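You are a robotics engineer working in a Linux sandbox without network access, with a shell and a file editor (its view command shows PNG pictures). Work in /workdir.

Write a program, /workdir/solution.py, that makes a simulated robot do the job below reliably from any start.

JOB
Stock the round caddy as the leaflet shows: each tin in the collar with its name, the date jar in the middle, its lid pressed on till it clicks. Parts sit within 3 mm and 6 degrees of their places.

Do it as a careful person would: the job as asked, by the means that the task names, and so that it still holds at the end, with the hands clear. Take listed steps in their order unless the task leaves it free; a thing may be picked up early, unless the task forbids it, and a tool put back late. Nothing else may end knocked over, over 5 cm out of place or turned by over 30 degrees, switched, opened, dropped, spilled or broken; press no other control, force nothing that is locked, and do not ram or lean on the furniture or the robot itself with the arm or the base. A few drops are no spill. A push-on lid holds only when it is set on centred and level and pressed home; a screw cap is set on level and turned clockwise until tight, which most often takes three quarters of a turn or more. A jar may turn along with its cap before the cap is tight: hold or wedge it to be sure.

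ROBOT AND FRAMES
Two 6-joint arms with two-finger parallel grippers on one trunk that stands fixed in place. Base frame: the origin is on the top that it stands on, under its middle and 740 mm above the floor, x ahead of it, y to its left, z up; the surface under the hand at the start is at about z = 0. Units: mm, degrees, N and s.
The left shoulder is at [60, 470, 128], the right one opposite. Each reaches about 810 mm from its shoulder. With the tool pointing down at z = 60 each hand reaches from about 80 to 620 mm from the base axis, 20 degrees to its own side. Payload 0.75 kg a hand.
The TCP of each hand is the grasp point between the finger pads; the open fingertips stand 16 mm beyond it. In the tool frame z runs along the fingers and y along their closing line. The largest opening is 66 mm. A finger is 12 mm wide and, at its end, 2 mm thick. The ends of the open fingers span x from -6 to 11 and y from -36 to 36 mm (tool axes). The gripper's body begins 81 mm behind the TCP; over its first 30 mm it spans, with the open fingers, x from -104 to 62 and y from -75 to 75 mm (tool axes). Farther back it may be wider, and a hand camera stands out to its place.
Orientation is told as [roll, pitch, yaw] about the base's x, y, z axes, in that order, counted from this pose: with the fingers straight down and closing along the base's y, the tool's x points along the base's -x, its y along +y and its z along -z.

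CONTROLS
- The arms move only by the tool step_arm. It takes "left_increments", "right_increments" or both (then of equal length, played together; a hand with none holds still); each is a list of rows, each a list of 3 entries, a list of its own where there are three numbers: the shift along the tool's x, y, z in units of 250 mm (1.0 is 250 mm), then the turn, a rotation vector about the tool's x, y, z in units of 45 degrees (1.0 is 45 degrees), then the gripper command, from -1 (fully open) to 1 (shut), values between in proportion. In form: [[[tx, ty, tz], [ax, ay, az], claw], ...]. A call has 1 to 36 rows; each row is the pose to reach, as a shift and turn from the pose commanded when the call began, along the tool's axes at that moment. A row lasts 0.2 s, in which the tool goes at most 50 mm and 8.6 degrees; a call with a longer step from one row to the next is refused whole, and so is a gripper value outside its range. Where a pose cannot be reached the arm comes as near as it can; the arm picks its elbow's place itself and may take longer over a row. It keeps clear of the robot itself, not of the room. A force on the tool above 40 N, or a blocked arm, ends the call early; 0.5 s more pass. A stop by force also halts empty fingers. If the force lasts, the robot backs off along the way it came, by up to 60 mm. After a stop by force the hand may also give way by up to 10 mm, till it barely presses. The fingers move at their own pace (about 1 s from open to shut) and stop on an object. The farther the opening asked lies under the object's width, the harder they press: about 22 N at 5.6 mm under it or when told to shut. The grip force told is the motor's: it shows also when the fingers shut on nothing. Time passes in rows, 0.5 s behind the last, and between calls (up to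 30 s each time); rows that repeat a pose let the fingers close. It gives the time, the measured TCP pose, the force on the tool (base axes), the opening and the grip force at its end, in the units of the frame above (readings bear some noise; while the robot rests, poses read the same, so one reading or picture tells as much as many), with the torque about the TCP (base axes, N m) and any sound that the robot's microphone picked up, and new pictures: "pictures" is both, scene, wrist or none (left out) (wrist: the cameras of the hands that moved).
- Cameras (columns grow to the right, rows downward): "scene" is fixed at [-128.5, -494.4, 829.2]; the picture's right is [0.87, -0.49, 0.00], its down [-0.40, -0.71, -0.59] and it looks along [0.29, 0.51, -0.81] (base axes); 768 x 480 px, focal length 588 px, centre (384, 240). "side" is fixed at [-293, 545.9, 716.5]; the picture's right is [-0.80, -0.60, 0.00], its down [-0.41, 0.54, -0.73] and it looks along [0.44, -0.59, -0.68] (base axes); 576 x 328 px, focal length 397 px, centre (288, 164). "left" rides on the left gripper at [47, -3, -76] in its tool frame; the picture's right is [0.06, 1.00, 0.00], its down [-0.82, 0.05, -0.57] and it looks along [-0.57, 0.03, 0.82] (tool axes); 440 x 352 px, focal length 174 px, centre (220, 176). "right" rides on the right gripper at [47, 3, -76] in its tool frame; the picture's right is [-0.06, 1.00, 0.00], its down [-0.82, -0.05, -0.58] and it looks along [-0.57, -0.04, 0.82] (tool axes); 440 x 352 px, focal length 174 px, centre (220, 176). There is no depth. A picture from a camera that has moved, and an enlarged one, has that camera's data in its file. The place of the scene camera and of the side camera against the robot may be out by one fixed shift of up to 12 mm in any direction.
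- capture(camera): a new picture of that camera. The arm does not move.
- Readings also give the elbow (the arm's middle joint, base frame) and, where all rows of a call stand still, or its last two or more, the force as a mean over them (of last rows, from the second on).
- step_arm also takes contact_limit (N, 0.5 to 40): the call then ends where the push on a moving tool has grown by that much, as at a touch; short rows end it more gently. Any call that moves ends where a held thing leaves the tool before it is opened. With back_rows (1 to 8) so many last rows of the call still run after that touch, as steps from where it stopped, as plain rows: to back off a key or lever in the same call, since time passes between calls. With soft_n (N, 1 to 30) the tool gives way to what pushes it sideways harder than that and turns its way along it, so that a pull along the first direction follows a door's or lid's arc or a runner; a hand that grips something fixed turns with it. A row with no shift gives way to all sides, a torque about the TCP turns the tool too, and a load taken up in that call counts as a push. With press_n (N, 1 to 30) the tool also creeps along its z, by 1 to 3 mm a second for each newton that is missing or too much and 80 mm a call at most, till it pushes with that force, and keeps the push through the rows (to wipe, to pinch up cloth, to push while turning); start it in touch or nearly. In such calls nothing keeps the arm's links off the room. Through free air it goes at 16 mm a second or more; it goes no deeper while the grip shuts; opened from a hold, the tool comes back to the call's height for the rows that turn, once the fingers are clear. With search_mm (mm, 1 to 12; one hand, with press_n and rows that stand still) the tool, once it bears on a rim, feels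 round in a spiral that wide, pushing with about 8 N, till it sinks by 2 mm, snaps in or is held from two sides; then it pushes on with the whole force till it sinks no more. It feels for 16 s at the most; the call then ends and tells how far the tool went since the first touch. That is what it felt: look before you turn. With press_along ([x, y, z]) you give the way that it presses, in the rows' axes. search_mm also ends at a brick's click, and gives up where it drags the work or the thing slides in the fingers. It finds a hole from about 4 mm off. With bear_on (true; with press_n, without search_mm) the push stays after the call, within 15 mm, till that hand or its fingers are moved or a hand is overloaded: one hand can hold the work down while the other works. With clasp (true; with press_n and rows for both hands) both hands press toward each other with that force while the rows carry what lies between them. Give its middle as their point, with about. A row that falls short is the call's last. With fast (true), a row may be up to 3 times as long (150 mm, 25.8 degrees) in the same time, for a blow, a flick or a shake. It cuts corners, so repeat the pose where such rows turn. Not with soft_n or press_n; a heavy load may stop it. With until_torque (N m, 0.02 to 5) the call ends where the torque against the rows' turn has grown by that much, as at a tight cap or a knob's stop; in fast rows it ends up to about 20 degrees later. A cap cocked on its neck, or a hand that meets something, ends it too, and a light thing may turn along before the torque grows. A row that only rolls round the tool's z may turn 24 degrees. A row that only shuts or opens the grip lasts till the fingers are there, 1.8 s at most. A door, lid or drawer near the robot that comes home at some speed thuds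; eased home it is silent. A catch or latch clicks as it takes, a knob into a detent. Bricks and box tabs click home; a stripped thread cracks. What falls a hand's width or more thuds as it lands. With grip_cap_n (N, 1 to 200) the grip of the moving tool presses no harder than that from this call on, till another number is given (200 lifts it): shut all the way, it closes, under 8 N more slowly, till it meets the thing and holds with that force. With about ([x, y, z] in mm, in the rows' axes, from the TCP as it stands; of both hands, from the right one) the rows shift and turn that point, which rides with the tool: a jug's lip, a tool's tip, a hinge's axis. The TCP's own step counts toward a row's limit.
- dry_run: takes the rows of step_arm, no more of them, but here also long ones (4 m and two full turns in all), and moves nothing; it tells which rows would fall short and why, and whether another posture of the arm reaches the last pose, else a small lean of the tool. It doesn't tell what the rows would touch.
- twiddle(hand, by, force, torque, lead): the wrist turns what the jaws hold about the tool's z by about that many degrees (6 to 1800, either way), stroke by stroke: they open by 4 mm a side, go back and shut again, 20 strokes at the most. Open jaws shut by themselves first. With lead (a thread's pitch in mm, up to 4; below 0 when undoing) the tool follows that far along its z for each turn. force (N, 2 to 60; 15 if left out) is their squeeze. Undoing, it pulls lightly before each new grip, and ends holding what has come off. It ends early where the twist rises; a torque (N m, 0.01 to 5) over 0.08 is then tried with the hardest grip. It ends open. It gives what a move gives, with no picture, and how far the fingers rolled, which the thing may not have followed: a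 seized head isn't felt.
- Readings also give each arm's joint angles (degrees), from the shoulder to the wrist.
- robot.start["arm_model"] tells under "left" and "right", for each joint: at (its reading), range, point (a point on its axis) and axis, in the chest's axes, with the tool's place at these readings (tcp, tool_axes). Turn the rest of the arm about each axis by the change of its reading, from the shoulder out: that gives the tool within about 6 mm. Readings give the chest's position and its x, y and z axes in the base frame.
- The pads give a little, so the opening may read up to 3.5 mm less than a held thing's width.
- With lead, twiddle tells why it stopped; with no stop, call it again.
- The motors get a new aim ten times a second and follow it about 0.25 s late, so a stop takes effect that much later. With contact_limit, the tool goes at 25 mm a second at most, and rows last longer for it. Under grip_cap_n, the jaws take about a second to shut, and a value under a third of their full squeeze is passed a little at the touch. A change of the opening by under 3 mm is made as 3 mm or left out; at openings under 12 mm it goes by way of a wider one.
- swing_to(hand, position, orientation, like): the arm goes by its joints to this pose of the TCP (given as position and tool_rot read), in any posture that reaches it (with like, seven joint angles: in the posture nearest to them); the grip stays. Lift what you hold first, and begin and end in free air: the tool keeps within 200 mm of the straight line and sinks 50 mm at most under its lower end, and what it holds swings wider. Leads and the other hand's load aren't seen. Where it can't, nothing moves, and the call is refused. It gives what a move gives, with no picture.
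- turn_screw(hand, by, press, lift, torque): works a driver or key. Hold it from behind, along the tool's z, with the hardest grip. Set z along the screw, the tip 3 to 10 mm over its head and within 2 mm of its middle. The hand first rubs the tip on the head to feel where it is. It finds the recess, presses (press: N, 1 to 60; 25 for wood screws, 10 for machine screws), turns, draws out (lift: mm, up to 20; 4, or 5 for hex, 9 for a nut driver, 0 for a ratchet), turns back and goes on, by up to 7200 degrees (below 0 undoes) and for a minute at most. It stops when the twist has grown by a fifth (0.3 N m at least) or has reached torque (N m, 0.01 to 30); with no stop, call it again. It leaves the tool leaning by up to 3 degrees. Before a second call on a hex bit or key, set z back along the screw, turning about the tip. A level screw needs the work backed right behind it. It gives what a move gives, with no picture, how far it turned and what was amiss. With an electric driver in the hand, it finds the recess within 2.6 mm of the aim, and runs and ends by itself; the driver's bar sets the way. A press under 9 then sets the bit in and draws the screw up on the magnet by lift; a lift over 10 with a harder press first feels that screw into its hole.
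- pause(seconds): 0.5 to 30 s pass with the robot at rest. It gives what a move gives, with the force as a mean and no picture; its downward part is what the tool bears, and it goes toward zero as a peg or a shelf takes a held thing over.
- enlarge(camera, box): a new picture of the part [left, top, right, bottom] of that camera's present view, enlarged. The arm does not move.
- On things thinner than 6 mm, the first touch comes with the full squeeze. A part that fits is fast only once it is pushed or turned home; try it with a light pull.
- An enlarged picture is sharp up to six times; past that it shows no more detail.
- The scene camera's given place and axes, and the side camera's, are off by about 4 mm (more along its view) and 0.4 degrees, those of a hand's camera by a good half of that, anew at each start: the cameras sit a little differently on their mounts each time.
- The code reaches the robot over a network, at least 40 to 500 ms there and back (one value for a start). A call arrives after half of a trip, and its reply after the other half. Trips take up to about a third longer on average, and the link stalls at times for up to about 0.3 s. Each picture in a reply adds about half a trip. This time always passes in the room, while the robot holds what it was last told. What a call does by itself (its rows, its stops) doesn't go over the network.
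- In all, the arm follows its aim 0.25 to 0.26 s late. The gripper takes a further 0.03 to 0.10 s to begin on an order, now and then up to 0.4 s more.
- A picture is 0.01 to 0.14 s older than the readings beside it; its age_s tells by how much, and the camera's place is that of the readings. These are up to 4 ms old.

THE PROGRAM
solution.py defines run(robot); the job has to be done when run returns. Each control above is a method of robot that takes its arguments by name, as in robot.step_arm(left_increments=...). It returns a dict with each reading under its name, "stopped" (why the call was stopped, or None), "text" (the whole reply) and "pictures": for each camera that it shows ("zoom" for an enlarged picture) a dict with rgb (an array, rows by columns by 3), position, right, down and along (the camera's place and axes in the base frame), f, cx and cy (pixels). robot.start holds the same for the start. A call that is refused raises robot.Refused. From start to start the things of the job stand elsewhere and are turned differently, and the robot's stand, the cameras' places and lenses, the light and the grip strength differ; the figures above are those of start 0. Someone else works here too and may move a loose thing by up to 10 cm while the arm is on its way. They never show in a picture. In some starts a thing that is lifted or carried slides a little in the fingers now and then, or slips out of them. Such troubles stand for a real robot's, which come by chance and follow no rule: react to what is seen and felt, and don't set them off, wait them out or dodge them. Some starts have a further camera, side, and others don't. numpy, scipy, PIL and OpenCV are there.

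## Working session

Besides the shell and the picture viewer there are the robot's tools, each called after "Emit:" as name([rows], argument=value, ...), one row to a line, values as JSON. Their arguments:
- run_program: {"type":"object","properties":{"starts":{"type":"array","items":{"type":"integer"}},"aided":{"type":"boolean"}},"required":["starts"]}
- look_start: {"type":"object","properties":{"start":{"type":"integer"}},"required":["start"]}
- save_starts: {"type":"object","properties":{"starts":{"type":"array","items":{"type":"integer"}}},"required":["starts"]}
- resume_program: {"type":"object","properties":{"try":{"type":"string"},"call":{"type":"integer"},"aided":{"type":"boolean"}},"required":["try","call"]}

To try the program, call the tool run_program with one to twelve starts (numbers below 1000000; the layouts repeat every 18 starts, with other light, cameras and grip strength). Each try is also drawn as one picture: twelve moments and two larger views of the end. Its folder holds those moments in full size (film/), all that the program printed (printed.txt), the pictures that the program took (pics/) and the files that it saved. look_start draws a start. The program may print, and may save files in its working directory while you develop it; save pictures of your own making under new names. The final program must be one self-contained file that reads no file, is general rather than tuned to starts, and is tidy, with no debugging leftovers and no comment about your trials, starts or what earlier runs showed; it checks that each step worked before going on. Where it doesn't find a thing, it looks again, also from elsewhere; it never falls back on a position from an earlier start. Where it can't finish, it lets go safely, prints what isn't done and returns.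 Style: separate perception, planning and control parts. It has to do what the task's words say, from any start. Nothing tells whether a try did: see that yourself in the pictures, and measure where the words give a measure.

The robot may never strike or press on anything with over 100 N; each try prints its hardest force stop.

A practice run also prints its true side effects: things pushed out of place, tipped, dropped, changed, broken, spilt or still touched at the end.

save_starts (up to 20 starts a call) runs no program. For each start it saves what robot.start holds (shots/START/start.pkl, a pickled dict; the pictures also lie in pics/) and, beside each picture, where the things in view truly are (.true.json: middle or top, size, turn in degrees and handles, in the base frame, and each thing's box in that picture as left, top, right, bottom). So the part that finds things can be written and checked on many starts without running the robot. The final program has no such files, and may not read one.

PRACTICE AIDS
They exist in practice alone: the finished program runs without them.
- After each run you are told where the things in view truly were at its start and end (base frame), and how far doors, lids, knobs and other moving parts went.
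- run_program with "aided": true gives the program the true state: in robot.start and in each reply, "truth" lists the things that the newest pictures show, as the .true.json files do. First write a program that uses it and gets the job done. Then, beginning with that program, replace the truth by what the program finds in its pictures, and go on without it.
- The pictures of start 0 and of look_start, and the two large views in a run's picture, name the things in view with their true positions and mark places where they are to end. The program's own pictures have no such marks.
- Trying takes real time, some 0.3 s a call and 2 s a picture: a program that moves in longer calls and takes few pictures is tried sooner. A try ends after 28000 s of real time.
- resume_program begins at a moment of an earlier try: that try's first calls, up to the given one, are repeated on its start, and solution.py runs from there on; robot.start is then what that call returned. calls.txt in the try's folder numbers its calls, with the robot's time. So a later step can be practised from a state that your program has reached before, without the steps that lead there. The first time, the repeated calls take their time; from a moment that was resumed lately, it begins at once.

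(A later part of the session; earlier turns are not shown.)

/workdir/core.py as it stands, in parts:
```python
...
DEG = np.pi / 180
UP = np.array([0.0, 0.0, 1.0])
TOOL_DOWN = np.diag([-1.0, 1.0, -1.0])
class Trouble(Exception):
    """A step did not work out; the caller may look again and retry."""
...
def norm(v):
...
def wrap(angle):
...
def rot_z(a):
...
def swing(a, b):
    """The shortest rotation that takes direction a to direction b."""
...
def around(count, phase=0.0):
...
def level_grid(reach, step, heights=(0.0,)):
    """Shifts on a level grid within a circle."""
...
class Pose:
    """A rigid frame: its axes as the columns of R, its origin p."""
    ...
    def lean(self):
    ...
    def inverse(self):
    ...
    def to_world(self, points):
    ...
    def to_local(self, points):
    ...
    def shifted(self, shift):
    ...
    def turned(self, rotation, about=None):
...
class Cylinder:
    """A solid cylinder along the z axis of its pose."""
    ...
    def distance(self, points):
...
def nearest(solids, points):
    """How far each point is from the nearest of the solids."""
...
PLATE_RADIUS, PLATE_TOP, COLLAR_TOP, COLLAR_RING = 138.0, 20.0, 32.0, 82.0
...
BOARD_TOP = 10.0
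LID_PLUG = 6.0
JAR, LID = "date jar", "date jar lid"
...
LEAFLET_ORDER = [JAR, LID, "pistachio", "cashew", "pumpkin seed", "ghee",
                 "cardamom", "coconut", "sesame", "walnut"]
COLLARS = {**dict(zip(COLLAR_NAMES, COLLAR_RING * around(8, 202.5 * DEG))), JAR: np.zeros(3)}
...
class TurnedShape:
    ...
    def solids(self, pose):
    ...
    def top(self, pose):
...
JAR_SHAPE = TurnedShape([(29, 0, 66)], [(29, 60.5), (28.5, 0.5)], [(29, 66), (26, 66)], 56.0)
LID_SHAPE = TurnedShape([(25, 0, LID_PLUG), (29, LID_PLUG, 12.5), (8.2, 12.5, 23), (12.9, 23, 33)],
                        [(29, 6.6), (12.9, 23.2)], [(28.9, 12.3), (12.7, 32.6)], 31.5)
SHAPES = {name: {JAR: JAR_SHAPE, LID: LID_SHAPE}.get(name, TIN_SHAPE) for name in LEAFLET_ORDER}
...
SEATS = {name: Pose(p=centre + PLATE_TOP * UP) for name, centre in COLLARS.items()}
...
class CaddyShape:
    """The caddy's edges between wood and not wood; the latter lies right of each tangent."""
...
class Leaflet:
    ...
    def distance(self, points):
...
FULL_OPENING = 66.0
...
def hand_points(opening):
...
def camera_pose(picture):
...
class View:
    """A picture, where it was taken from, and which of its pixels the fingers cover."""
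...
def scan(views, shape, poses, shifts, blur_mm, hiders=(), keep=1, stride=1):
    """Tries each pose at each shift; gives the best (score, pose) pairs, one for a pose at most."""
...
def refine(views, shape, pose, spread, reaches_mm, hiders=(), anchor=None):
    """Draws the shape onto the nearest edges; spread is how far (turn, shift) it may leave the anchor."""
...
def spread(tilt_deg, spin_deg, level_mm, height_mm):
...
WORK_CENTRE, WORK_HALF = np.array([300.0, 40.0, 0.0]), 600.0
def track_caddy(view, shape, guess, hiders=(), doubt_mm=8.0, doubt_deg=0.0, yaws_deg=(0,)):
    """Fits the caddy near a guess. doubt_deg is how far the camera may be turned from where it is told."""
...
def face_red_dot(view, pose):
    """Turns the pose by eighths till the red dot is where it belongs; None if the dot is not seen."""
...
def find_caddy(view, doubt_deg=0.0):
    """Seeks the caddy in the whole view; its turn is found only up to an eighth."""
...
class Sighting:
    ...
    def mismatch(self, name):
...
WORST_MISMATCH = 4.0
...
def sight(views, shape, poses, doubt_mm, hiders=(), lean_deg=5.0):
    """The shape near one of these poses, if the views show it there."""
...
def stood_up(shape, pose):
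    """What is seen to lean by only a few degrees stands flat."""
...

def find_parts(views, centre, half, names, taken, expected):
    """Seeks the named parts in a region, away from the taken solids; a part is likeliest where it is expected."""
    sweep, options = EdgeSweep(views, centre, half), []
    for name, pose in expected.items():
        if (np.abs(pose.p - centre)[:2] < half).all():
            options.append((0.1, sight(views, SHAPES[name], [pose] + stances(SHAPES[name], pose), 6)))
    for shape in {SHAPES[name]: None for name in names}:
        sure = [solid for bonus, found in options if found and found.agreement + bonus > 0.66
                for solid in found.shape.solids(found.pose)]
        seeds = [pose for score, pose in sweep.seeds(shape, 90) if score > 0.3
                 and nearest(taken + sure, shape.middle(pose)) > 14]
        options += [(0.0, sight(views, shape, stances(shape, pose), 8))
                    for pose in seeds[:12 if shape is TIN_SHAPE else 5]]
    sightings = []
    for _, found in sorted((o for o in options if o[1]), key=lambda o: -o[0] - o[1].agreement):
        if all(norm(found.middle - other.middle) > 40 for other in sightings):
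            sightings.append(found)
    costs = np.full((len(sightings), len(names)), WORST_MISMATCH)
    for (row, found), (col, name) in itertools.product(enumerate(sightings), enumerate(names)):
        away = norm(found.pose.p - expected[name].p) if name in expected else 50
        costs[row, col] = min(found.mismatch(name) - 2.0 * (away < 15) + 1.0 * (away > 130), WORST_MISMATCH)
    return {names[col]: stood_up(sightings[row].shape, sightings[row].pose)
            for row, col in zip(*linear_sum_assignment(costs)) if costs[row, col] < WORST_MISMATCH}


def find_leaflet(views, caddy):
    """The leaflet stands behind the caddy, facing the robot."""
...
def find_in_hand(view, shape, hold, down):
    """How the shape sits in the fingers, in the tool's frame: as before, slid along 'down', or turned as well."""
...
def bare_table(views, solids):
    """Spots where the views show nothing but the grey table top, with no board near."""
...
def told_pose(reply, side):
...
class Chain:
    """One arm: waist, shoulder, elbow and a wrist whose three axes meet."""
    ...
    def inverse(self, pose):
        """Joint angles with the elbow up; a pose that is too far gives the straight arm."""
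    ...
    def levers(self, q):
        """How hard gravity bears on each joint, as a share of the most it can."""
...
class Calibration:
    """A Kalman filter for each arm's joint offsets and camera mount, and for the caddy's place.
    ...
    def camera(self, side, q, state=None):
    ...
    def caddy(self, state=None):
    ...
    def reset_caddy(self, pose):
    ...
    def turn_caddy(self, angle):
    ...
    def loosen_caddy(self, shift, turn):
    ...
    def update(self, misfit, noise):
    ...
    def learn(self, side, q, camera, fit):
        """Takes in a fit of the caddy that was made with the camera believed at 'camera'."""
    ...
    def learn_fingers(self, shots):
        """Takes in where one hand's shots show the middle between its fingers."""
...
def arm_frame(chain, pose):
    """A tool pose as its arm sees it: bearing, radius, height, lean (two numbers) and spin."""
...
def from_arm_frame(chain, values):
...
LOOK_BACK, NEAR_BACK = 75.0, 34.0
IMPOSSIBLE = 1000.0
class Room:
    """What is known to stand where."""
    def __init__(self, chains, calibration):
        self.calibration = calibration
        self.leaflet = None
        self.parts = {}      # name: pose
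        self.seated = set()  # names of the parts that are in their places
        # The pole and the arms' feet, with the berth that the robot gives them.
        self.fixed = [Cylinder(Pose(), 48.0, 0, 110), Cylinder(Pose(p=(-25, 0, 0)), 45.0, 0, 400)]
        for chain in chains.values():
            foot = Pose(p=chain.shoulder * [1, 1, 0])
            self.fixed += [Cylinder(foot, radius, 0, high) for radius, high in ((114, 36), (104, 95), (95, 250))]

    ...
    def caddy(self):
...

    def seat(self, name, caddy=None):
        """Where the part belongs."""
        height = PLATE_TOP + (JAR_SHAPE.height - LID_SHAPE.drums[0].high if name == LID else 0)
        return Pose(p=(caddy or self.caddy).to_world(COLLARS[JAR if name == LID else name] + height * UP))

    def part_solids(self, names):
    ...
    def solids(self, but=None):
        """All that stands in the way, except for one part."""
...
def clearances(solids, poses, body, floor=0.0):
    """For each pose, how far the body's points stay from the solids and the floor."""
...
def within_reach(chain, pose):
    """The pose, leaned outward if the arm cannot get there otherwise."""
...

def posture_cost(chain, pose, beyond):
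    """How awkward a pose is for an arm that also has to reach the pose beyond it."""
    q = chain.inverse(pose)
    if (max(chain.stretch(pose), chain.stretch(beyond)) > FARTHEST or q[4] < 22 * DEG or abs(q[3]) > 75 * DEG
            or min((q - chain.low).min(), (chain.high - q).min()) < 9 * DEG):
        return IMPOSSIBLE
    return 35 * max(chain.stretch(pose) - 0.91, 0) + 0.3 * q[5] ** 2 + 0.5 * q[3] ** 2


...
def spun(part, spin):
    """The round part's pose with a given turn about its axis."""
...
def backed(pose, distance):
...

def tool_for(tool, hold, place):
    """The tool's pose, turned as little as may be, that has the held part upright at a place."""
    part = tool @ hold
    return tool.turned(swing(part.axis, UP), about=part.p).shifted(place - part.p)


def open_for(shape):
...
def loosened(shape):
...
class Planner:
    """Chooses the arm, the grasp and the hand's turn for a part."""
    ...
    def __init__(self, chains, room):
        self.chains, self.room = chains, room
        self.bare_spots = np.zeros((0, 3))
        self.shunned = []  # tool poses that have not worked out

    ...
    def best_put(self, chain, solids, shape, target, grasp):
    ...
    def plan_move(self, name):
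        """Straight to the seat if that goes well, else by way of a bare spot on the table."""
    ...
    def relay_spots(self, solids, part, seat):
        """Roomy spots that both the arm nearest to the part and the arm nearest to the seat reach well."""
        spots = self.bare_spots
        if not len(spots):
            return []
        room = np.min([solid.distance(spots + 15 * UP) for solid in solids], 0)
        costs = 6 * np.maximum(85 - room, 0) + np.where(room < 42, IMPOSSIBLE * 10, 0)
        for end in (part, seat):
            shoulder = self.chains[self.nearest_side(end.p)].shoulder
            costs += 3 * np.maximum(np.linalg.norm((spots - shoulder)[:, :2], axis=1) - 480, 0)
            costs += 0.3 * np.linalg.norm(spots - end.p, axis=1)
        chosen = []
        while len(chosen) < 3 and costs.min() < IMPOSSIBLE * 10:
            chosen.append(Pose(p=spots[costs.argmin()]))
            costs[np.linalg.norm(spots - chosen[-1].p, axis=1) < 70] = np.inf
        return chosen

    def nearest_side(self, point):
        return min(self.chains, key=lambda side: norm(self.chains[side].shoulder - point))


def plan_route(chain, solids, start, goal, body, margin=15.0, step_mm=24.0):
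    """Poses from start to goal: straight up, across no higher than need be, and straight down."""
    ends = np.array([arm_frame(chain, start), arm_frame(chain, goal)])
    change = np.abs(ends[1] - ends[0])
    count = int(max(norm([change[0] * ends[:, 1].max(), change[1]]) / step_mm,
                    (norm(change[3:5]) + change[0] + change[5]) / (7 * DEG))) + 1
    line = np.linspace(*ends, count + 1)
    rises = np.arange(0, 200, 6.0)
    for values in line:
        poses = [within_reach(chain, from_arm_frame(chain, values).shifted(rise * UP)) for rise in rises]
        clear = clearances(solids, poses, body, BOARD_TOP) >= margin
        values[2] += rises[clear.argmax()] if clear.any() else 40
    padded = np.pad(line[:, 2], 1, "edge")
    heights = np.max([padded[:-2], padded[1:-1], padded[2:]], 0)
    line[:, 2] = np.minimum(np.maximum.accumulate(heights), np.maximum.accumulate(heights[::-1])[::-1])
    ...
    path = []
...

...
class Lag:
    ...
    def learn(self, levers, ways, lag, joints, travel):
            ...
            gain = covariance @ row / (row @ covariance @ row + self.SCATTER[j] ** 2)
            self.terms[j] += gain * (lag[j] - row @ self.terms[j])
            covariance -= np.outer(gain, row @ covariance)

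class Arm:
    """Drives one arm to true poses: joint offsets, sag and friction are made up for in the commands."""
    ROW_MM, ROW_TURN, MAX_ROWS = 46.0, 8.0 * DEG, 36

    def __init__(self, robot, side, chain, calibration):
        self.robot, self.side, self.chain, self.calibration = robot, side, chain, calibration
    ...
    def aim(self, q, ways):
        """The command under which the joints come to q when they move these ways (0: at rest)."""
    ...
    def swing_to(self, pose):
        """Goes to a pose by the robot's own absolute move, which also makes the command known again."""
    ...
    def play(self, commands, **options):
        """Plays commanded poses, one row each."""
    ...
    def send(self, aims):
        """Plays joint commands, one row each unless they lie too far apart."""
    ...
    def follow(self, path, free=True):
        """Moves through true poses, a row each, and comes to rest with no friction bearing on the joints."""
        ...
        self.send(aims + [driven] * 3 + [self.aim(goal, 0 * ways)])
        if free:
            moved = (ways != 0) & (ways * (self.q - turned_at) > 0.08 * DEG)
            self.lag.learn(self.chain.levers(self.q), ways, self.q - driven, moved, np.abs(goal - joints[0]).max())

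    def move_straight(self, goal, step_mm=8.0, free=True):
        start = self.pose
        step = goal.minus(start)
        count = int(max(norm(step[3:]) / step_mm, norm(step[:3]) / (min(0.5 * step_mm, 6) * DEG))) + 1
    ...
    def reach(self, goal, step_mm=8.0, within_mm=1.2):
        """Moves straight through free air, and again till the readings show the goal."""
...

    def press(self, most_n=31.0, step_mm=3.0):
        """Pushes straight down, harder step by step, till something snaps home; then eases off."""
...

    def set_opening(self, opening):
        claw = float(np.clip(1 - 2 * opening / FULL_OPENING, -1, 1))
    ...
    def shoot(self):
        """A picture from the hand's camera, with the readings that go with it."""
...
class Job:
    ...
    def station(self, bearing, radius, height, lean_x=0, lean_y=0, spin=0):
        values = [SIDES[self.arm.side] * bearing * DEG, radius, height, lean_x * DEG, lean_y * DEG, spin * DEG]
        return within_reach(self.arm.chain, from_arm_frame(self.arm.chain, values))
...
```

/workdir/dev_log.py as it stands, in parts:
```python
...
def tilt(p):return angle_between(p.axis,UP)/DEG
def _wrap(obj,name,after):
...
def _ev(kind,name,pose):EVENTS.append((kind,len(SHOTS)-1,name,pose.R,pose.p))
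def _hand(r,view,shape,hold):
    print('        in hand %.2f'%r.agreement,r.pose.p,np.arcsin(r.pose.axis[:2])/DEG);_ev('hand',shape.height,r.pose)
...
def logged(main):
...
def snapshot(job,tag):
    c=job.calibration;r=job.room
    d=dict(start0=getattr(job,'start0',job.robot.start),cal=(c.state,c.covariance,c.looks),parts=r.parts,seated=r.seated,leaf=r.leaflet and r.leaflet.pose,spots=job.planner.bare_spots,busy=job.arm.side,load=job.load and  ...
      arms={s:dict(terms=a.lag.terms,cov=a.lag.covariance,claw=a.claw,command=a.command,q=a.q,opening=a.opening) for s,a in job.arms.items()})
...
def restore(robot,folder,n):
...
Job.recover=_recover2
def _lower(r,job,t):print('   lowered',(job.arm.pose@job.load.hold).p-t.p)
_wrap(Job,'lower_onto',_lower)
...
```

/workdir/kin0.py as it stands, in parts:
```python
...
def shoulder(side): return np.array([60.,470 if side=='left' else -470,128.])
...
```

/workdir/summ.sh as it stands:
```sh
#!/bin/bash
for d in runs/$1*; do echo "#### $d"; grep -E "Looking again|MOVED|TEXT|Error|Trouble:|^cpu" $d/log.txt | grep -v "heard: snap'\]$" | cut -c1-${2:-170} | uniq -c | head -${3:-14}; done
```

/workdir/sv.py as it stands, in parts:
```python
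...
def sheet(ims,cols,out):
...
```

View /workdir/v/a.png

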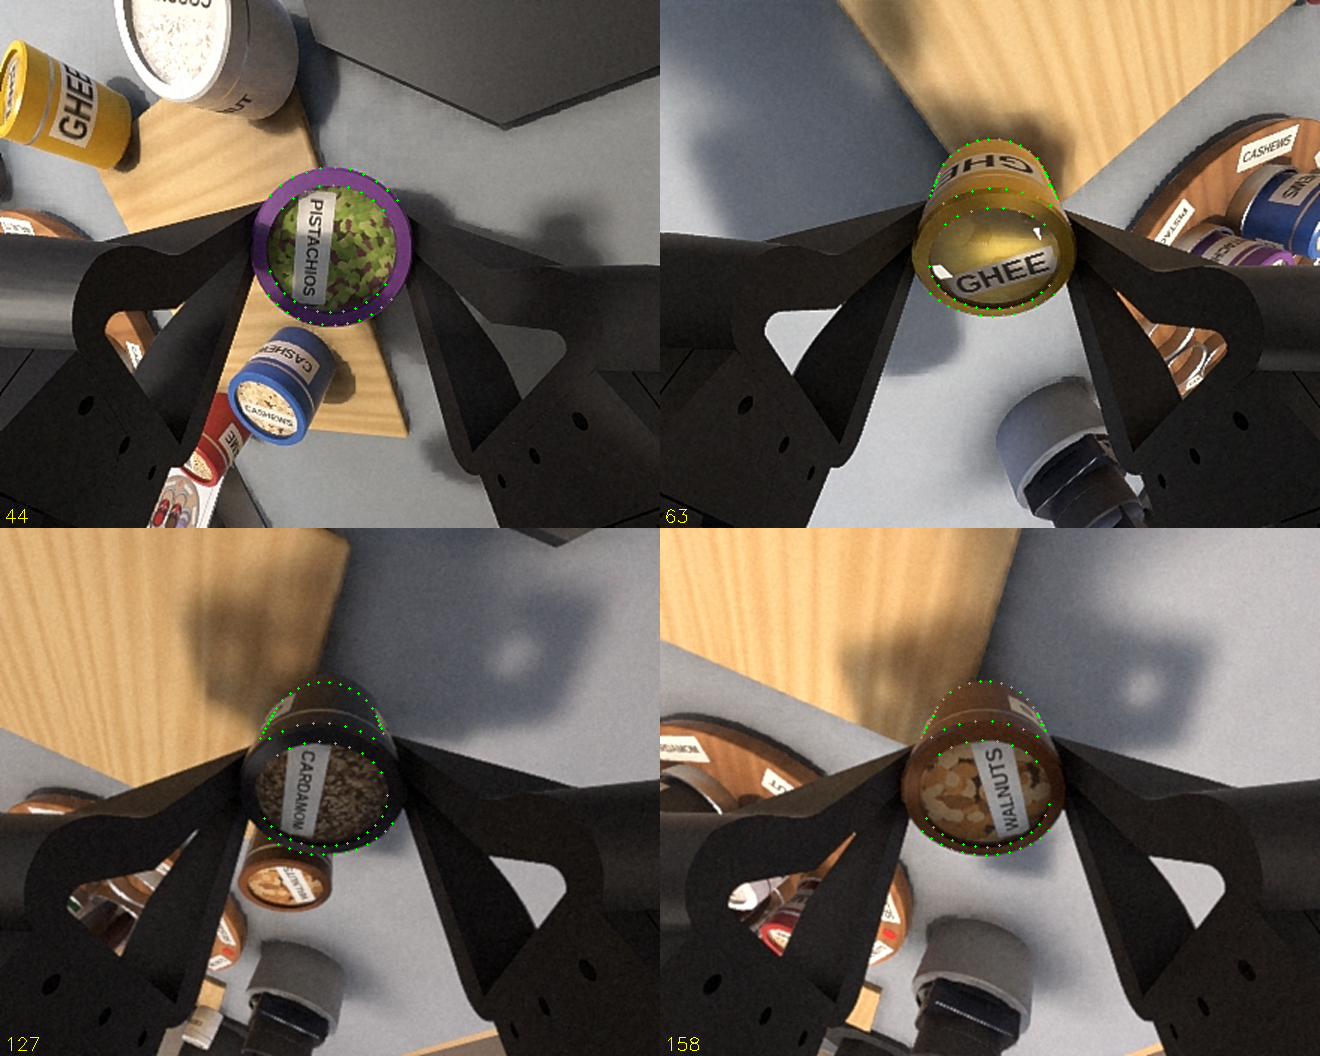

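```bash
cd /workdir; python3 - <<'E'
def sub(f,a,b,n=1):
    s=open(f).read();assert s.count(a)>=1,(f,a);open(f,'w').write(s.replace(a,b) if n==0 else s.replace(a,b,n))
f='src/34_plan.py'
sub(f,'''    def seat(self, name, caddy=None):
        """Where the part belongs."""
        height = PLATE_TOP + (JAR_SHAPE.height - LID_SHAPE.drums[0].high if name == LID else 0)
        return Pose(p=(caddy or self.caddy).to_world(COLLARS[JAR if name == LID else name] + height * UP))
''','''    def seat(self, name, caddy=None):
        """Where the part belongs."""
        return Pose(p=(caddy or self.caddy).to_world(SEATS[name].p))
''')
sub(f,'''def tool_for(tool, hold, place):
    """The tool's pose, turned as little as may be, that has the held part upright at a place."""
    part = tool @ hold
    return tool.turned(swing(part.axis, UP), about=part.p).shifted(place - part.p)
''','''def tool_for(tool, hold, target):
    """The tool's pose, turned as little as may be, that has the held part at the target."""
    part = tool @ hold
    return tool.turned(swing(part.axis, target.axis), about=part.p).shifted(target.p - part.p)


def squared(hold):
    """A part's pose in the tool's frame, once the pads have centred it and turned it parallel to them."""
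    level = np.array([1.0, 0.0, 1.0])
    return Pose(swing(hold.axis, hold.axis * level) @ hold.R, hold.p * level)
''')
sub(f,'room = np.min([solid.distance(spots + 15 * UP) for solid in solids], 0)','room = nearest(solids, spots + 15 * UP)')
s=open(f).read()
a=s.index('def plan_route(')
s=s[:a]+'''def low_course(chain, solids, start, goal, step=12.0):
    """Level points from start to goal that go round high things, so that a carried part stays near the table."""
    xs, ys = np.arange(0, 720, step), np.arange(-660, 660, step)
    cells = np.stack([*np.meshgrid(xs, ys), np.zeros((len(ys), len(xs)))], -1)
    away = np.linalg.norm((cells - chain.shoulder)[..., :2], axis=2)
    costs = 1 + 0.05 * np.maximum(np.maximum(away - 560, 190 - away), 0)
    for height in range(45, 200, 15):
        costs += 1.5 * (nearest(solids, cells + height * UP) < 52)
    index, costs = np.arange(costs.size).reshape(costs.shape), costs.ravel()
    inner = index[2:-2, 2:-2].ravel()
    links = [(np.hypot(dx, dy) * (costs[inner] + costs[inner + dy * len(xs) + dx]), inner, inner + dy * len(xs) + dx)
             for dx in range(-2, 3) for dy in range(-2, 3) if np.gcd(dx, dy) == 1]
    weights, tails, heads = map(np.concatenate, zip(*links))
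    first, last = (np.linalg.norm((cells - end)[..., :2], axis=2).argmin() for end in (start, goal))
    before = dijkstra(sparse.csr_matrix((weights, (tails, heads)), (costs.size,) * 2), False, last, True)[1]
    track = [before[first]]
    while track[-1] >= 0 and track[-1] != last:
        track.append(before[track[-1]])
    points = np.vstack([start, cells.reshape(-1, 3)[track[:-1]], goal]) * [1, 1, 0]
    points[1:-1] = (points[:-2] + points[1:-1] + points[2:]) / 3
    return points


def stepped(chain, start, goal, course, step_mm):
    """Values in the arm's frame from start to goal at even steps, along the level course if one is given."""
    ends = np.array([arm_frame(chain, start), arm_frame(chain, goal)])
    line = np.linspace(*ends, 2 if course is None else len(course))
    if course is not None:
        line[:, :2] = [arm_frame(chain, Pose(TOOL_DOWN, point))[:2] for point in course]
    change = np.abs(np.diff(line, axis=0))
    way = np.r_[0, np.cumsum(np.hypot(change[:, 0] * np.maximum(line[1:, 1], line[:-1, 1]), change[:, 1]) + 1e-6)]
    line[:, 2:] = ends[0, 2:] + np.outer(way / way[-1], ends[1, 2:] - ends[0, 2:])
    turn = np.abs(ends[1] - ends[0])
    count = int(max(way[-1] / step_mm, (norm(turn[3:5]) + change[:, 0].sum() + turn[5]) / (7 * DEG))) + 1
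    return np.stack([np.interp(np.linspace(0, way[-1], count + 1), way, column) for column in line.T], 1)


def raised(chain, solids, line, body, margin):
    """The line at the heights that keep the body clear, without short dips; and how many steps are not clear."""
    rises, heights, faults = np.arange(0, 200, 6.0), [], 0
    for values in line:
        poses = [within_reach(chain, from_arm_frame(chain, values).shifted(rise * UP)) for rise in rises]
        gaps = clearances(solids, poses, body, BOARD_TOP)
        heights.append(values[2] + rises[(gaps >= min(margin, gaps.max())).argmax()])
        faults += gaps.max() < margin
    heights = ndimage.grey_closing(ndimage.maximum_filter1d(heights, 3), 5, mode="nearest")
    return np.c_[line[:, :2], heights, line[:, 3:]], faults


def plan_route(chain, solids, start, goal, body, loaded, margin=15.0, step_mm=24.0):
    """Poses from start to goal: straight up, across no higher than need be, and straight down."""
    courses = [None] + ([low_course(chain, solids, start.p, goal.p)] if loaded else [])
    lines = [raised(chain, solids, stepped(chain, start, goal, course, step_mm), body, margin) for course in courses]
    line = min(lines, key=lambda option: (option[1], ((option[0][:, 2] / 60) ** 4).sum()))[0]
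    stops = [arm_frame(chain, start), *line, arm_frame(chain, goal)]
    path = []
    for a, b in zip(stops, stops[1:]):
        path += list(np.linspace(a, b, int(abs(b[2] - a[2]) / (0.7 * step_mm)) + 2)[1:])
    path[-1:] = [path[-1] + share * (path[-2] - path[-1]) for share in (0.4, 0.12, 0)]
    return [within_reach(chain, from_arm_frame(chain, values)) for values in path]

'''
open(f,'w').write(s)

f='src/40_arm.py'
sub(f,'''            self.terms[j] += gain * (lag[j] - row @ self.terms[j])
''','''            self.terms[j] += gain * np.clip(lag[j] - row @ self.terms[j], -1.2 * DEG, 1.2 * DEG)
''')
s=open(f).read()
a=s.index('        if free:\n');b=s.index('    def move_straight(')
s=s[:a]+'''        if free:
            if norm((path[-1].p - self.pose.p) * [1, 1, 0.6]) > self.HELD_UP_MM:
                raise Trouble(f"something holds the {self.side} arm up")
            moved = (ways != 0) & (ways * (self.q - turned_at) > 0.08 * DEG)
            self.lag.learn(self.chain.levers(self.q), ways, self.q - driven, moved, np.abs(goal - joints[0]).max())

'''+s[b:]
s=s.replace("    ROW_MM, ROW_TURN, MAX_ROWS = 46.0, 8.0 * DEG, 36\n","    ROW_MM, ROW_TURN, MAX_ROWS = 46.0, 8.0 * DEG, 36\n    HELD_UP_MM = 16.0\n")
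a=s.index('    def press(');b=s.index('    def set_opening(')
s=s[:a]+'''    def relax(self):
        """Takes off whatever push the hand exerts, and leaves it where it is."""
        self.send([self.aim(self.q, np.zeros(6))] * 2)

    def press(self, most_n=35.0, step_mm=3.0):
        """Pushes straight down, harder step by step, till something snaps home."""
        for _ in range(24):
            if self.heard_snap or self.reply[self.side + "_force"][2] > most_n:
                break
            self.play([self.command.shifted(-step_mm * UP)] * 2)

    @property
    def heard_snap(self):
        return any(word in sound for sound in self.sounds for word in ("snap", "click"))

'''+s[b:]
open(f,'w').write(s)
E
rm src/50_job.py
cat > src/50_rig.py <<'E'

SIDES = {"left": -1, "right": 1}  # the way each arm's bearing counts toward the middle
PARKED = (-15, 230, 215)


@dataclass
class Load:
    """A part in the fingers."""
    name: str
    move: Move
    hold: Pose  # the part in the tool's frame

    @property
    def shape(self):
        return SHAPES[self.name]


class Rig:
    """Both arms, of which one works at a time while the other one is parked."""

    def __init__(self, robot):
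        self.robot, start = robot, robot.start
        self.chains = {side: Chain(start, side) for side in SIDES}
        mounts = {side: told_pose(start, side).inverse() @ camera_pose(start["pictures"][side]) for side in SIDES}
        self.calibration = Calibration(self.chains, mounts)
        self.arms = {side: Arm(robot, side, self.chains[side], self.calibration) for side in SIDES}
        self.room = Room(self.chains, self.calibration)
        self.arm = None
        self.load = None

    def station(self, bearing, radius, height, lean_x=0, lean_y=0, spin=0):
        """A pose for the working hand from its inward bearing, radius, height, lean and spin (degrees)."""
        values = [SIDES[self.arm.side] * bearing * DEG, radius, height, lean_x * DEG, lean_y * DEG, spin * DEG]
        return within_reach(self.arm.chain, from_arm_frame(self.arm.chain, values))

    def bearing_of(self, point):
        """Inward bearing (degrees) and radius of a point, from the working arm's shoulder."""
        bearing, radius = arm_frame(self.arm.chain, Pose(TOOL_DOWN, point))[:2]
        return SIDES[self.arm.side] * bearing / DEG, radius

    def travel(self, goal):
        arm, load, body = self.arm, self.load, hand_points(self.arm.opening)
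        if load:
            body = np.vstack([body, load.hold.to_world(load.shape.skin)])
        arm.follow(plan_route(arm.chain, self.room.solids(), arm.pose, goal, body, bool(load)))

    def rise(self, height, step_mm=6.0, free=True):
        self.arm.move_straight(within_reach(self.arm.chain, self.arm.pose.shifted(height * UP)), step_mm, free)

    def use(self, side):
        """Turns to the arm of this side, once the other one is out of its way."""
        if self.arm and self.arm.side != side:
            self.park()
        self.arm = self.arms[side]
        return self.arm

    def park(self):
        self.travel(self.station(*PARKED))

    def park_both(self):
        for self.arm in self.arms.values():
            self.arm.swing_to(self.arm.pose.shifted(10 * UP))
            self.park()

    def look_from(self, stations):
        shots = []
        for values in stations:
            self.travel(self.station(*values))
            shots.append(self.arm.shoot())
        return shots

E
cat > src/52_scout.py <<'E'

# ======================================================================================
# Control: looking
# ======================================================================================

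# Inward bearing (degrees), radius, height and lean of the hand for looking the table over.
SURVEY = [(bearing, radius, 215, 0, 8) for bearing, radius in
          ((62, 420), (40, 440), (15, 400), (12, 290), (45, 300), (76, 290), (78, 175), (38, 175), (-4, 175))]
TABLE_HALF = (360, 600)


class Scout:
    """Takes the pictures that perception needs, and keeps the room's model up to date."""

    def __init__(self, rig):
        self.rig, self.room, self.calibration = rig, rig.room, rig.calibration

    def views(self, shots):
        return [self.calibration.view(shot) for shot in shots]

    # ---- the caddy ----

    def sights_of_table(self):
        """Views of the table, from the fixed cameras first, each with how far (degrees) it may be turned."""
        robot = self.rig.robot
        names = [name for name in ("scene", "side") if name in robot.start["pictures"]]
        yield from ((View(robot.start["pictures"][name]), 0) for name in names)
        yield from ((View(robot.capture(camera=name)["pictures"][name]), 0) for name in names)
        for station, side in itertools.product(SURVEY[:3], SIDES):
            self.rig.use(side)
            yield self.views(self.rig.look_from([station]))[0], 5

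    def locate_caddy(self):
        for view, doubt_deg in self.sights_of_table():
            fit = find_caddy(view, doubt_deg)
            if fit:
                return self.calibration.reset_caddy(fit.pose)
        raise Trouble("the caddy is nowhere to be seen")

    def caddy_stations(self):
        (bearing, away), aside = self.rig.bearing_of(self.room.caddy.p), 6 * SIDES[self.rig.arm.side]
        return [(bearing, min(away - 70, 500), 190), (bearing - aside, min(away - 30, 515), 170, 0, 0, -50),
                (bearing + aside, min(away - 30, 515), 170, 0, 0, 50), (bearing, min(away - 90, 560), 165, 0, -20),
                (bearing, min(away - 10, 470), 180, 12, 12)]

    def calibrate(self):
        """Looks at the caddy from several postures, which tells where the hand truly is."""
        shots, looks, side = [], self.calibration.looks, self.rig.arm.side
        for station in 2 * self.caddy_stations():
            shots += self.rig.look_from([station])
            view, doubts = self.calibration.view(shots[-1]), (16, 0, (-3, 0, 3)) if looks[side] else (40, 5, range(-9, 10, 3))
            fit = track_caddy(view, CaddyShape(), self.room.caddy, (), *doubts)
            if fit:
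                self.calibration.learn(side, shots[-1].q, view.pose, fit)
            if len(shots) >= 5 and looks[side] >= 4:
                return shots
        raise Trouble(f"the {side} hand's camera does not make out the caddy")

    def face_caddy(self, views):
        """Settles by the red dot which collar is which."""
        turns = [round(wrap(pose.yaw - self.room.caddy.yaw) / (45 * DEG)) % 8
                 for pose in (face_red_dot(view, self.room.caddy) for view in views) if pose]
        if turns:
            self.calibration.turn_caddy(np.bincount(turns).argmax() * 45 * DEG)
        return bool(turns)

    def check_caddy(self, shot, hiders):
        """The caddy's pose as this shot from close by shows it."""
        view, shape = self.calibration.view(shot), CaddyShape(self.room.seated)
        start = scan([view], shape, [self.room.caddy], level_grid(6, 1.0), 1.0, hiders)[0][1]
        fit = refine([view], shape, start, spread(0.4, 0.6, 3, 1.5), (2.5, 2, 1.5, 1.2, 1), hiders)
        if fit.support < 0.45 or fit.count < 30:
            raise Trouble("the caddy is not where it was")
        self.calibration.loosen_caddy(0.7, 0.2 * DEG)
        self.calibration.learn(shot.side, shot.q, view.pose, fit)
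        return self.calibration.camera(shot.side, shot.q) @ view.pose.inverse() @ fit.pose

    # ---- the table as a whole ----

    def get_bearings(self):
        """Finds the caddy, the leaflet, the parts and the bare spots, and calibrates both arms on the way."""
        self.locate_caddy()
        shots = []
        for side in sorted(SIDES, key=lambda side: side != self.rig.arm.side):
            self.rig.use(side)
            shots += self.calibrate() + self.rig.look_from(SURVEY)
            self.calibration.learn_fingers(shots[-len(SURVEY):])
        views = self.views(shots)
        if not self.face_caddy(views):
            raise Trouble("the caddy's red dot is nowhere to be seen")
        self.room.leaflet = find_leaflet(views, self.room.caddy)
        self.room.bare_spots = bare_table(views, self.room.fixed)
        self.note_parts(views, WORK_CENTRE, TABLE_HALF)

    # ---- the parts ----

    def note_parts(self, views, centre, half, more=()):
        """Takes down where the views show loose parts."""
        loose = [name for name in LEAFLET_ORDER if name not in self.room.seated]
        taken = [Cylinder(self.room.caddy, PLATE_RADIUS, 0, 130)] + self.room.fixed
        self.room.parts.update(find_parts(views, centre, half, loose, taken, self.room.parts))

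    def stations_round(self, place):
        bearing, radius = self.rig.bearing_of(place)
        aside = 85 / max(radius, 200) / DEG
        return [(np.clip(bearing + turn, -25, 95), np.clip(radius + out, 175, 500), 205, 0, 8)
                for turn, out in ((0, 20), (-aside, -50), (0, -130), (aside, -50))]

    def search(self, name, place):
        """Looks for a part round a place, and then over the whole table."""
        self.room.parts.pop(name, None)
        self.rig.use(nearest_side(self.rig.chains, place))
        views = self.views(self.rig.look_from(self.stations_round(place)))
        self.note_parts(views, place, (200, 200))
        for side in sorted(SIDES, key=lambda side: side != self.rig.arm.side):
            if name not in self.room.parts:
                self.rig.use(side)
                views += self.views(self.rig.look_from(SURVEY))
                self.note_parts(views, WORK_CENTRE, TABLE_HALF)
        if name not in self.room.parts:
            raise Trouble(f"the {name} is nowhere to be seen")

    def confirm(self, name, doubt_mm):
        """Sees to it that a loose part still stands as noted, and takes its place down more exactly."""
        others = self.room.part_solids((self.room.seated | set(self.room.parts)) - {name})
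        found = sight(self.views([self.rig.arm.shoot()]), SHAPES[name], [self.room.parts[name]], doubt_mm, others, 1.0)
        if found is None or found.mismatch(name) > WORST_MISMATCH + 1:
            raise Trouble(f"the {name} is not where it was")
        self.room.parts[name] = stood_up(found.shape, found.pose)

    def check_hold(self, shot):
        load = self.rig.load
        found = find_in_hand(self.calibration.view(shot, from_tool=True), load.shape, load.hold, -UP @ self.rig.arm.pose.R)
        if found.agreement < 0.28 or shot.opening < load.shape.grip_width - 12:
            raise Trouble(f"the {load.name} does not sit between the fingers")
        load.hold = found.pose

    def sees_seated(self, name, shots):
        """Whether the shots show the part in its seat."""
        shape, others = SHAPES[name], self.room.part_solids(self.room.seated - {name, JAR if name == LID else name})
        seat = [self.room.seat(name, self.check_caddy(shot, shape.solids(self.room.seat(name)))) for shot in shots][-1]
        found = sight(self.views(shots), shape, [seat], 4, others)
        return bool(found) and sits_at(found, seat)

E
cat > src/54_job.py <<'E'

# ======================================================================================
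# Control: the job
# ======================================================================================

TRIES = 10
# Where a part is offered to its seat, one after the other, while it stays standing on the rim.
OFFERS = np.vstack([np.zeros(3), 2.2 * around(6), 4.2 * around(9)])


class Job:
    """Picks each part up and seats it, and looks again after whatever did not work out."""

    def __init__(self, robot):
        self.rig = Rig(robot)
        self.room, self.scout = self.rig.room, Scout(self.rig)
        self.planner = Planner(self.rig.chains, self.room)

    # ---- picking up ----

    def close_in(self, name, move):
        """Centres the open fingers just before the part; gives the pose for the grasp."""
        def grasp():
            return spun(self.room.parts[name], move.spin) @ move.grasp

        arm = self.rig.use(move.side)
        arm.set_opening(open_for(SHAPES[name]))
        self.rig.travel(within_reach(arm.chain, backed(grasp(), LOOK_BACK)))
        self.scout.confirm(name, 9)
        for _ in range(3):
            arm.reach(backed(grasp(), NEAR_BACK), within_mm=1.6)
            self.scout.confirm(name, 5)
            if norm(arm.pose.to_local(grasp().p)[:2] * [0.5, 1]) < 1.5:
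                break
        return grasp()

    def pick_up(self, name):
        move = self.planner.plan_move(name)
        grasp, arm = self.close_in(name, move), self.rig.arm
        self.planner.shunned.append(grasp)
        arm.move_straight(grasp, 5, free=False)
        if norm(arm.pose.p - grasp.p) > 7:
            raise Trouble(f"the fingers do not get round the {name}")
        arm.set_opening(0)
        if abs(arm.opening + 1.5 - SHAPES[name].grip_width) > 4:
            raise Trouble(f"the fingers did not shut on the {name}")
        self.planner.shunned.pop()
        self.rig.load = Load(name, move, squared(arm.pose.inverse() @ self.room.parts.pop(name)))
        self.rig.rise(18, 5)

    # ---- putting down ----

    def carry_to(self, target, height):
        arm, load = self.rig.arm, self.rig.load
        cost, spin = self.planner.best_put(arm.chain, self.room.solids(), load.shape, target, load.hold.inverse())
        if cost >= IMPOSSIBLE:
            raise Trouble(f"there is no way to put the {load.name} down")
        self.rig.travel(spun(target.shifted(height * UP), spin) @ load.hold.inverse())

    def line_up(self, offset):
        """Brings the held part upright to this offset from its seat; gives the seat."""
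        arm, load = self.rig.arm, self.rig.load
        for _ in range(7):
            shot = arm.shoot()
            self.scout.check_hold(shot)
            seat = self.room.seat(load.name, self.scout.check_caddy(shot, load.shape.solids(arm.pose @ load.hold)))
            part = arm.pose @ load.hold
            miss = part.p - seat.p - offset
            if norm(miss[:2]) < 0.8 and abs(miss[2]) < 2.5 and part.lean < 1.2 * DEG:
                break
            arm.reach(tool_for(arm.pose, load.hold, seat.shifted(offset)), 4, 0.6)
        return seat

    def lower_onto(self, target):
        """Lowers the held part till it stands; gives how far it stays over the target."""
        arm, hold = self.rig.arm, self.rig.load.hold
        arm.move_straight(tool_for(arm.pose, hold, target.shifted(-2 * UP)), 3, free=False)
        return (arm.pose @ hold).p[2] - target.p[2]

    def let_go(self, target):
        arm, load = self.rig.arm, self.rig.load
        arm.relax()
        arm.set_opening(loosened(load.shape))
        self.rig.load, self.room.parts[load.name] = None, target
        self.rig.rise(42, 7)

    def set_aside(self, spot):
        arm, load = self.rig.arm, self.rig.load
        self.carry_to(spot, 16)
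        self.scout.check_hold(arm.shoot())
        arm.reach(tool_for(arm.pose, load.hold, spot.shifted(8 * UP)), 4)
        self.lower_onto(spot)
        self.let_go(spot)

    def offer(self, offset, depth):
        """Lowers the load at this offset from its seat, and presses if it is the lid; gives whether it went home."""
        arm = self.rig.arm
        seat = self.line_up(offset + (depth + 6) * UP)
        arm.sounds.clear()
        home = self.lower_onto(seat.shifted(offset)) < 6
        if home and self.rig.load.name == LID:
            arm.press()
            home = arm.heard_snap
        if not home:
            arm.relax()
            self.rig.rise(seat.p[2] + depth + 6 - (arm.pose @ self.rig.load.hold).p[2], 4, free=False)
        return home

    def seat_load(self):
        name, arm = self.rig.load.name, self.rig.arm
        depth = LID_PLUG if name == LID else COLLAR_TOP - PLATE_TOP
        self.carry_to(self.room.seat(name), depth + 16)
        if not any(self.offer(offset, depth) for offset in OFFERS @ rot_z(arm.pose.yaw).T):
            raise Trouble(f"the {name} does not go down into its place")
        self.let_go(self.room.seat(name))
        if not self.scout.sees_seated(name, [arm.shoot()]):
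            print("NOT SEEN SEATED", name)
        self.room.seated.add(name)
        del self.room.parts[name]

    # ---- the whole job ----

    def recover(self, name):
        """Gets the hand clear after a trouble, and finds out how things stand."""
        rig, arm = self.rig, self.rig.arm
        place = self.room.parts[name].p if name in self.room.parts else arm.pose.p
        if rig.load and abs(arm.opening + 1.5 - rig.load.shape.grip_width) > 6:
            rig.load = None
        if not rig.load and arm.opening > 10:
            arm.set_opening(max(arm.opening + 6, FULL_OPENING * (1 - arm.claw) / 2))
        arm.move_straight(within_reach(arm.chain, arm.pose.shifted(20 * UP) if rig.load else backed(arm.pose, 40)), free=False)
        arm.swing_to(within_reach(arm.chain, arm.pose.shifted(8 * UP)))
        if not rig.load:
            arm.set_opening(FULL_OPENING)
            self.scout.search(name, place * [1, 1, 0])

    def stock(self, name):
        upset = name not in self.room.parts
        for _ in range(TRIES):
            try:
                if upset:
                    self.recover(name)
                upset = False
                if not self.rig.load:
                    self.pick_up(name)
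                self.scout.check_hold(self.rig.arm.shoot())
                if self.rig.load.move.final:
                    return self.seat_load()
                self.set_aside(self.rig.load.move.target)
            except Trouble as trouble:
                print(f"Looking again: {trouble}.")
                upset = True
        raise Trouble(f"the {name} could not be put in its place")
E
python3 - <<'E'
def sub(f,a,b,n=1):
    s=open(f).read();assert s.count(a)>=1,(f,a);open(f,'w').write(s.replace(a,b) if n==0 else s.replace(a,b,n))
f='src/34_plan.py'
sub(f,"        self.bare_spots = np.zeros((0, 3))\n","")
sub(f,"spots = self.bare_spots","spots = self.room.bare_spots")
sub(f,"        self.leaflet = None\n","        self.leaflet = None\n        self.bare_spots = np.zeros((0, 3))\n")
sub(f,'''
    def nearest_side(self, point):
        return min(self.chains, key=lambda side: norm(self.chains[side].shoulder - point))
''','')
sub(f,"self.chains[self.nearest_side(end.p)]","self.chains[nearest_side(self.chains, end.p)]")
sub(f,"def posture_cost(",'''def nearest_side(chains, point):
    return min(chains, key=lambda side: norm(chains[side].shoulder - point))


def posture_cost(''')
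f='src/24_parts.py'
sub(f,"def find_parts(",'''def sits_at(found, seat):
    """Whether a part is seen down in its seat; one on the rim would stand higher or lean."""
    miss = found.shape.top(found.pose) - found.shape.top(seat)
    return norm(miss[:2]) < 4.5 and abs(miss[2]) < 4.5 and found.pose.lean < 5 * DEG


def find_parts(''')
f='dev_log.py'
s=open(f).read()
s=s.replace("def _hand(r,view,shape,hold):","def _hand(r,view,shape,hold,down):")
s=s.replace("c=job.calibration;r=job.room","c=job.rig.calibration;r=job.room").replace("job.planner.bare_spots","job.room.bare_spots")
for k in('robot','arm.side','load','arms','arm='):s=s.replace('job.'+k,'job.rig.'+k)
s=s.replace("(job.arm.pose@","(job.rig.arm.pose@")
s+='''
def _sits(r,found,seat):print('   SEAT',r,'%.2f'%found.agreement,found.shape.top(found.pose)-found.shape.top(seat),'%.1f'%tilt(found.pose))
_wrap(globals(),'sits_at',_sits)
def _conf(r,sc,name,doubt):
    p=sc.room.parts[name];print('        confirmed',name,p.p,'%.0f'%tilt(p));_ev('part',SHAPES[name].height,p)
_wrap(Scout,'confirm',_conf)
_follow=Arm.follow
def _follow2(arm,path,free=True):
    try:_follow(arm,path,free)
    finally:
        e=path[-1].p-arm.pose.p
        if free and norm(e*[1,1,.6])>5:print('      MISS',e)
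Arm.follow=_follow2
def _route(r,chain,solids,start,goal,body,loaded):
    if loaded:print('      route',len(r),' '.join('%d,%d,%d'%tuple(p.p) for p in r[::3]))
_wrap(globals(),'plan_route',_route)
'''
open(f,'w').write(s)
E
cat > dev_a.py <<'E'
def main(robot):
    job=Job(robot);job.rig.park_both();job.scout.get_bearings()
    for n in LEAFLET_ORDER: job.stock(n)
    job.rig.park();snapshot(job,'end')
run=logged(main)
E
sed -i 's/MOVED|TEXT/MOVED|NOT SEEN|MISS|TEXT/' summ.sh
./build.sh dev_log.py dev_a.py; cat > t_route.py <<'E'
from sv import *
import glob,time
import dev_env
E
rm t_route.py; cat > offl.py <<'E'
# offline job from a snapshot
import sys,os,pickle,time,glob
exec(open('/workdir/core.py').read()+open('/workdir/dev_log.py').read())
class Fake:
    Refused=Exception;start=None;n=0
def offline(folder,n):return restore(Fake(),folder,n)
def snaps(folder):return sorted(int(os.path.basename(f)[4:-4]) for f in glob.glob(f'/workdir/runs/{folder}/snap*.pkl'))
E
cat > t_route.py <<'E'
from offl import *
ims=[]
for folder in sys.argv[1:]:
    im=np.full((700,1200,3),255,np.uint8);P=lambda p:(int(600-p[1]),int(680-p[0]))
    for n in snaps(folder):
        job=offline(folder,n);room=job.room;todo=[k for k in LEAFLET_ORDER if k not in room.seated]
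        if not todo or todo[0] not in room.parts or job.rig.load:continue
        name=todo[0];sp=SHAPES[name]
        if name==JAR:
            cv2.circle(im,P(room.caddy.p),138,(0,0,0),1)
            for k in LEAFLET_ORDER:cv2.circle(im,P(room.seat(k).p),26,(150,150,150),1);cv2.putText(im,str(LEAFLET_ORDER.index(k)),P(room.seat(k).p),0,.6,(0,0,0),1)
        m=job.planner.plan_move(name);ch=job.rig.chains[m.side];part=room.parts.pop(name)
        cv2.circle(im,P(part.p),25,(0,0,0),1);cv2.putText(im,str(LEAFLET_ORDER.index(name)),P(part.p),0,.6,(0,0,0),1)
        start=(spun(part,m.spin)@m.grasp).shifted(18*UP);c,spin=job.planner.best_put(ch,room.solids(),sp,m.target,m.grasp)
        goal=spun(m.target.shifted((28 if m.final else 16)*UP),spin)@m.grasp;hold=m.grasp.inverse()
        t0=time.time();r=plan_route(ch,room.solids(),start,goal,np.vstack([hand_points(50),hold.to_world(sp.skin)]),True);t=time.time()-t0
        for a,b in zip([start]+r,r):
            z=(b@hold).p[2];cv2.line(im,P(a.p),P(b.p),(0,160,0) if z<40 else (0,0,255) if z<65 else (255,128,0) if z<100 else (255,0,0),2)
    ims.append(cv2.resize(im,None,fx=.6,fy=.6,interpolation=cv2.INTER_AREA))
from sv import sheet
sheet(ims,2,'v/a.png');print('time',t,file=sys.stderr)
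E
python3 t_route.py 018_start18 018_start21 018_start25 018_start26 >/dev/null
```

```text
time 0.19513940811157227
```

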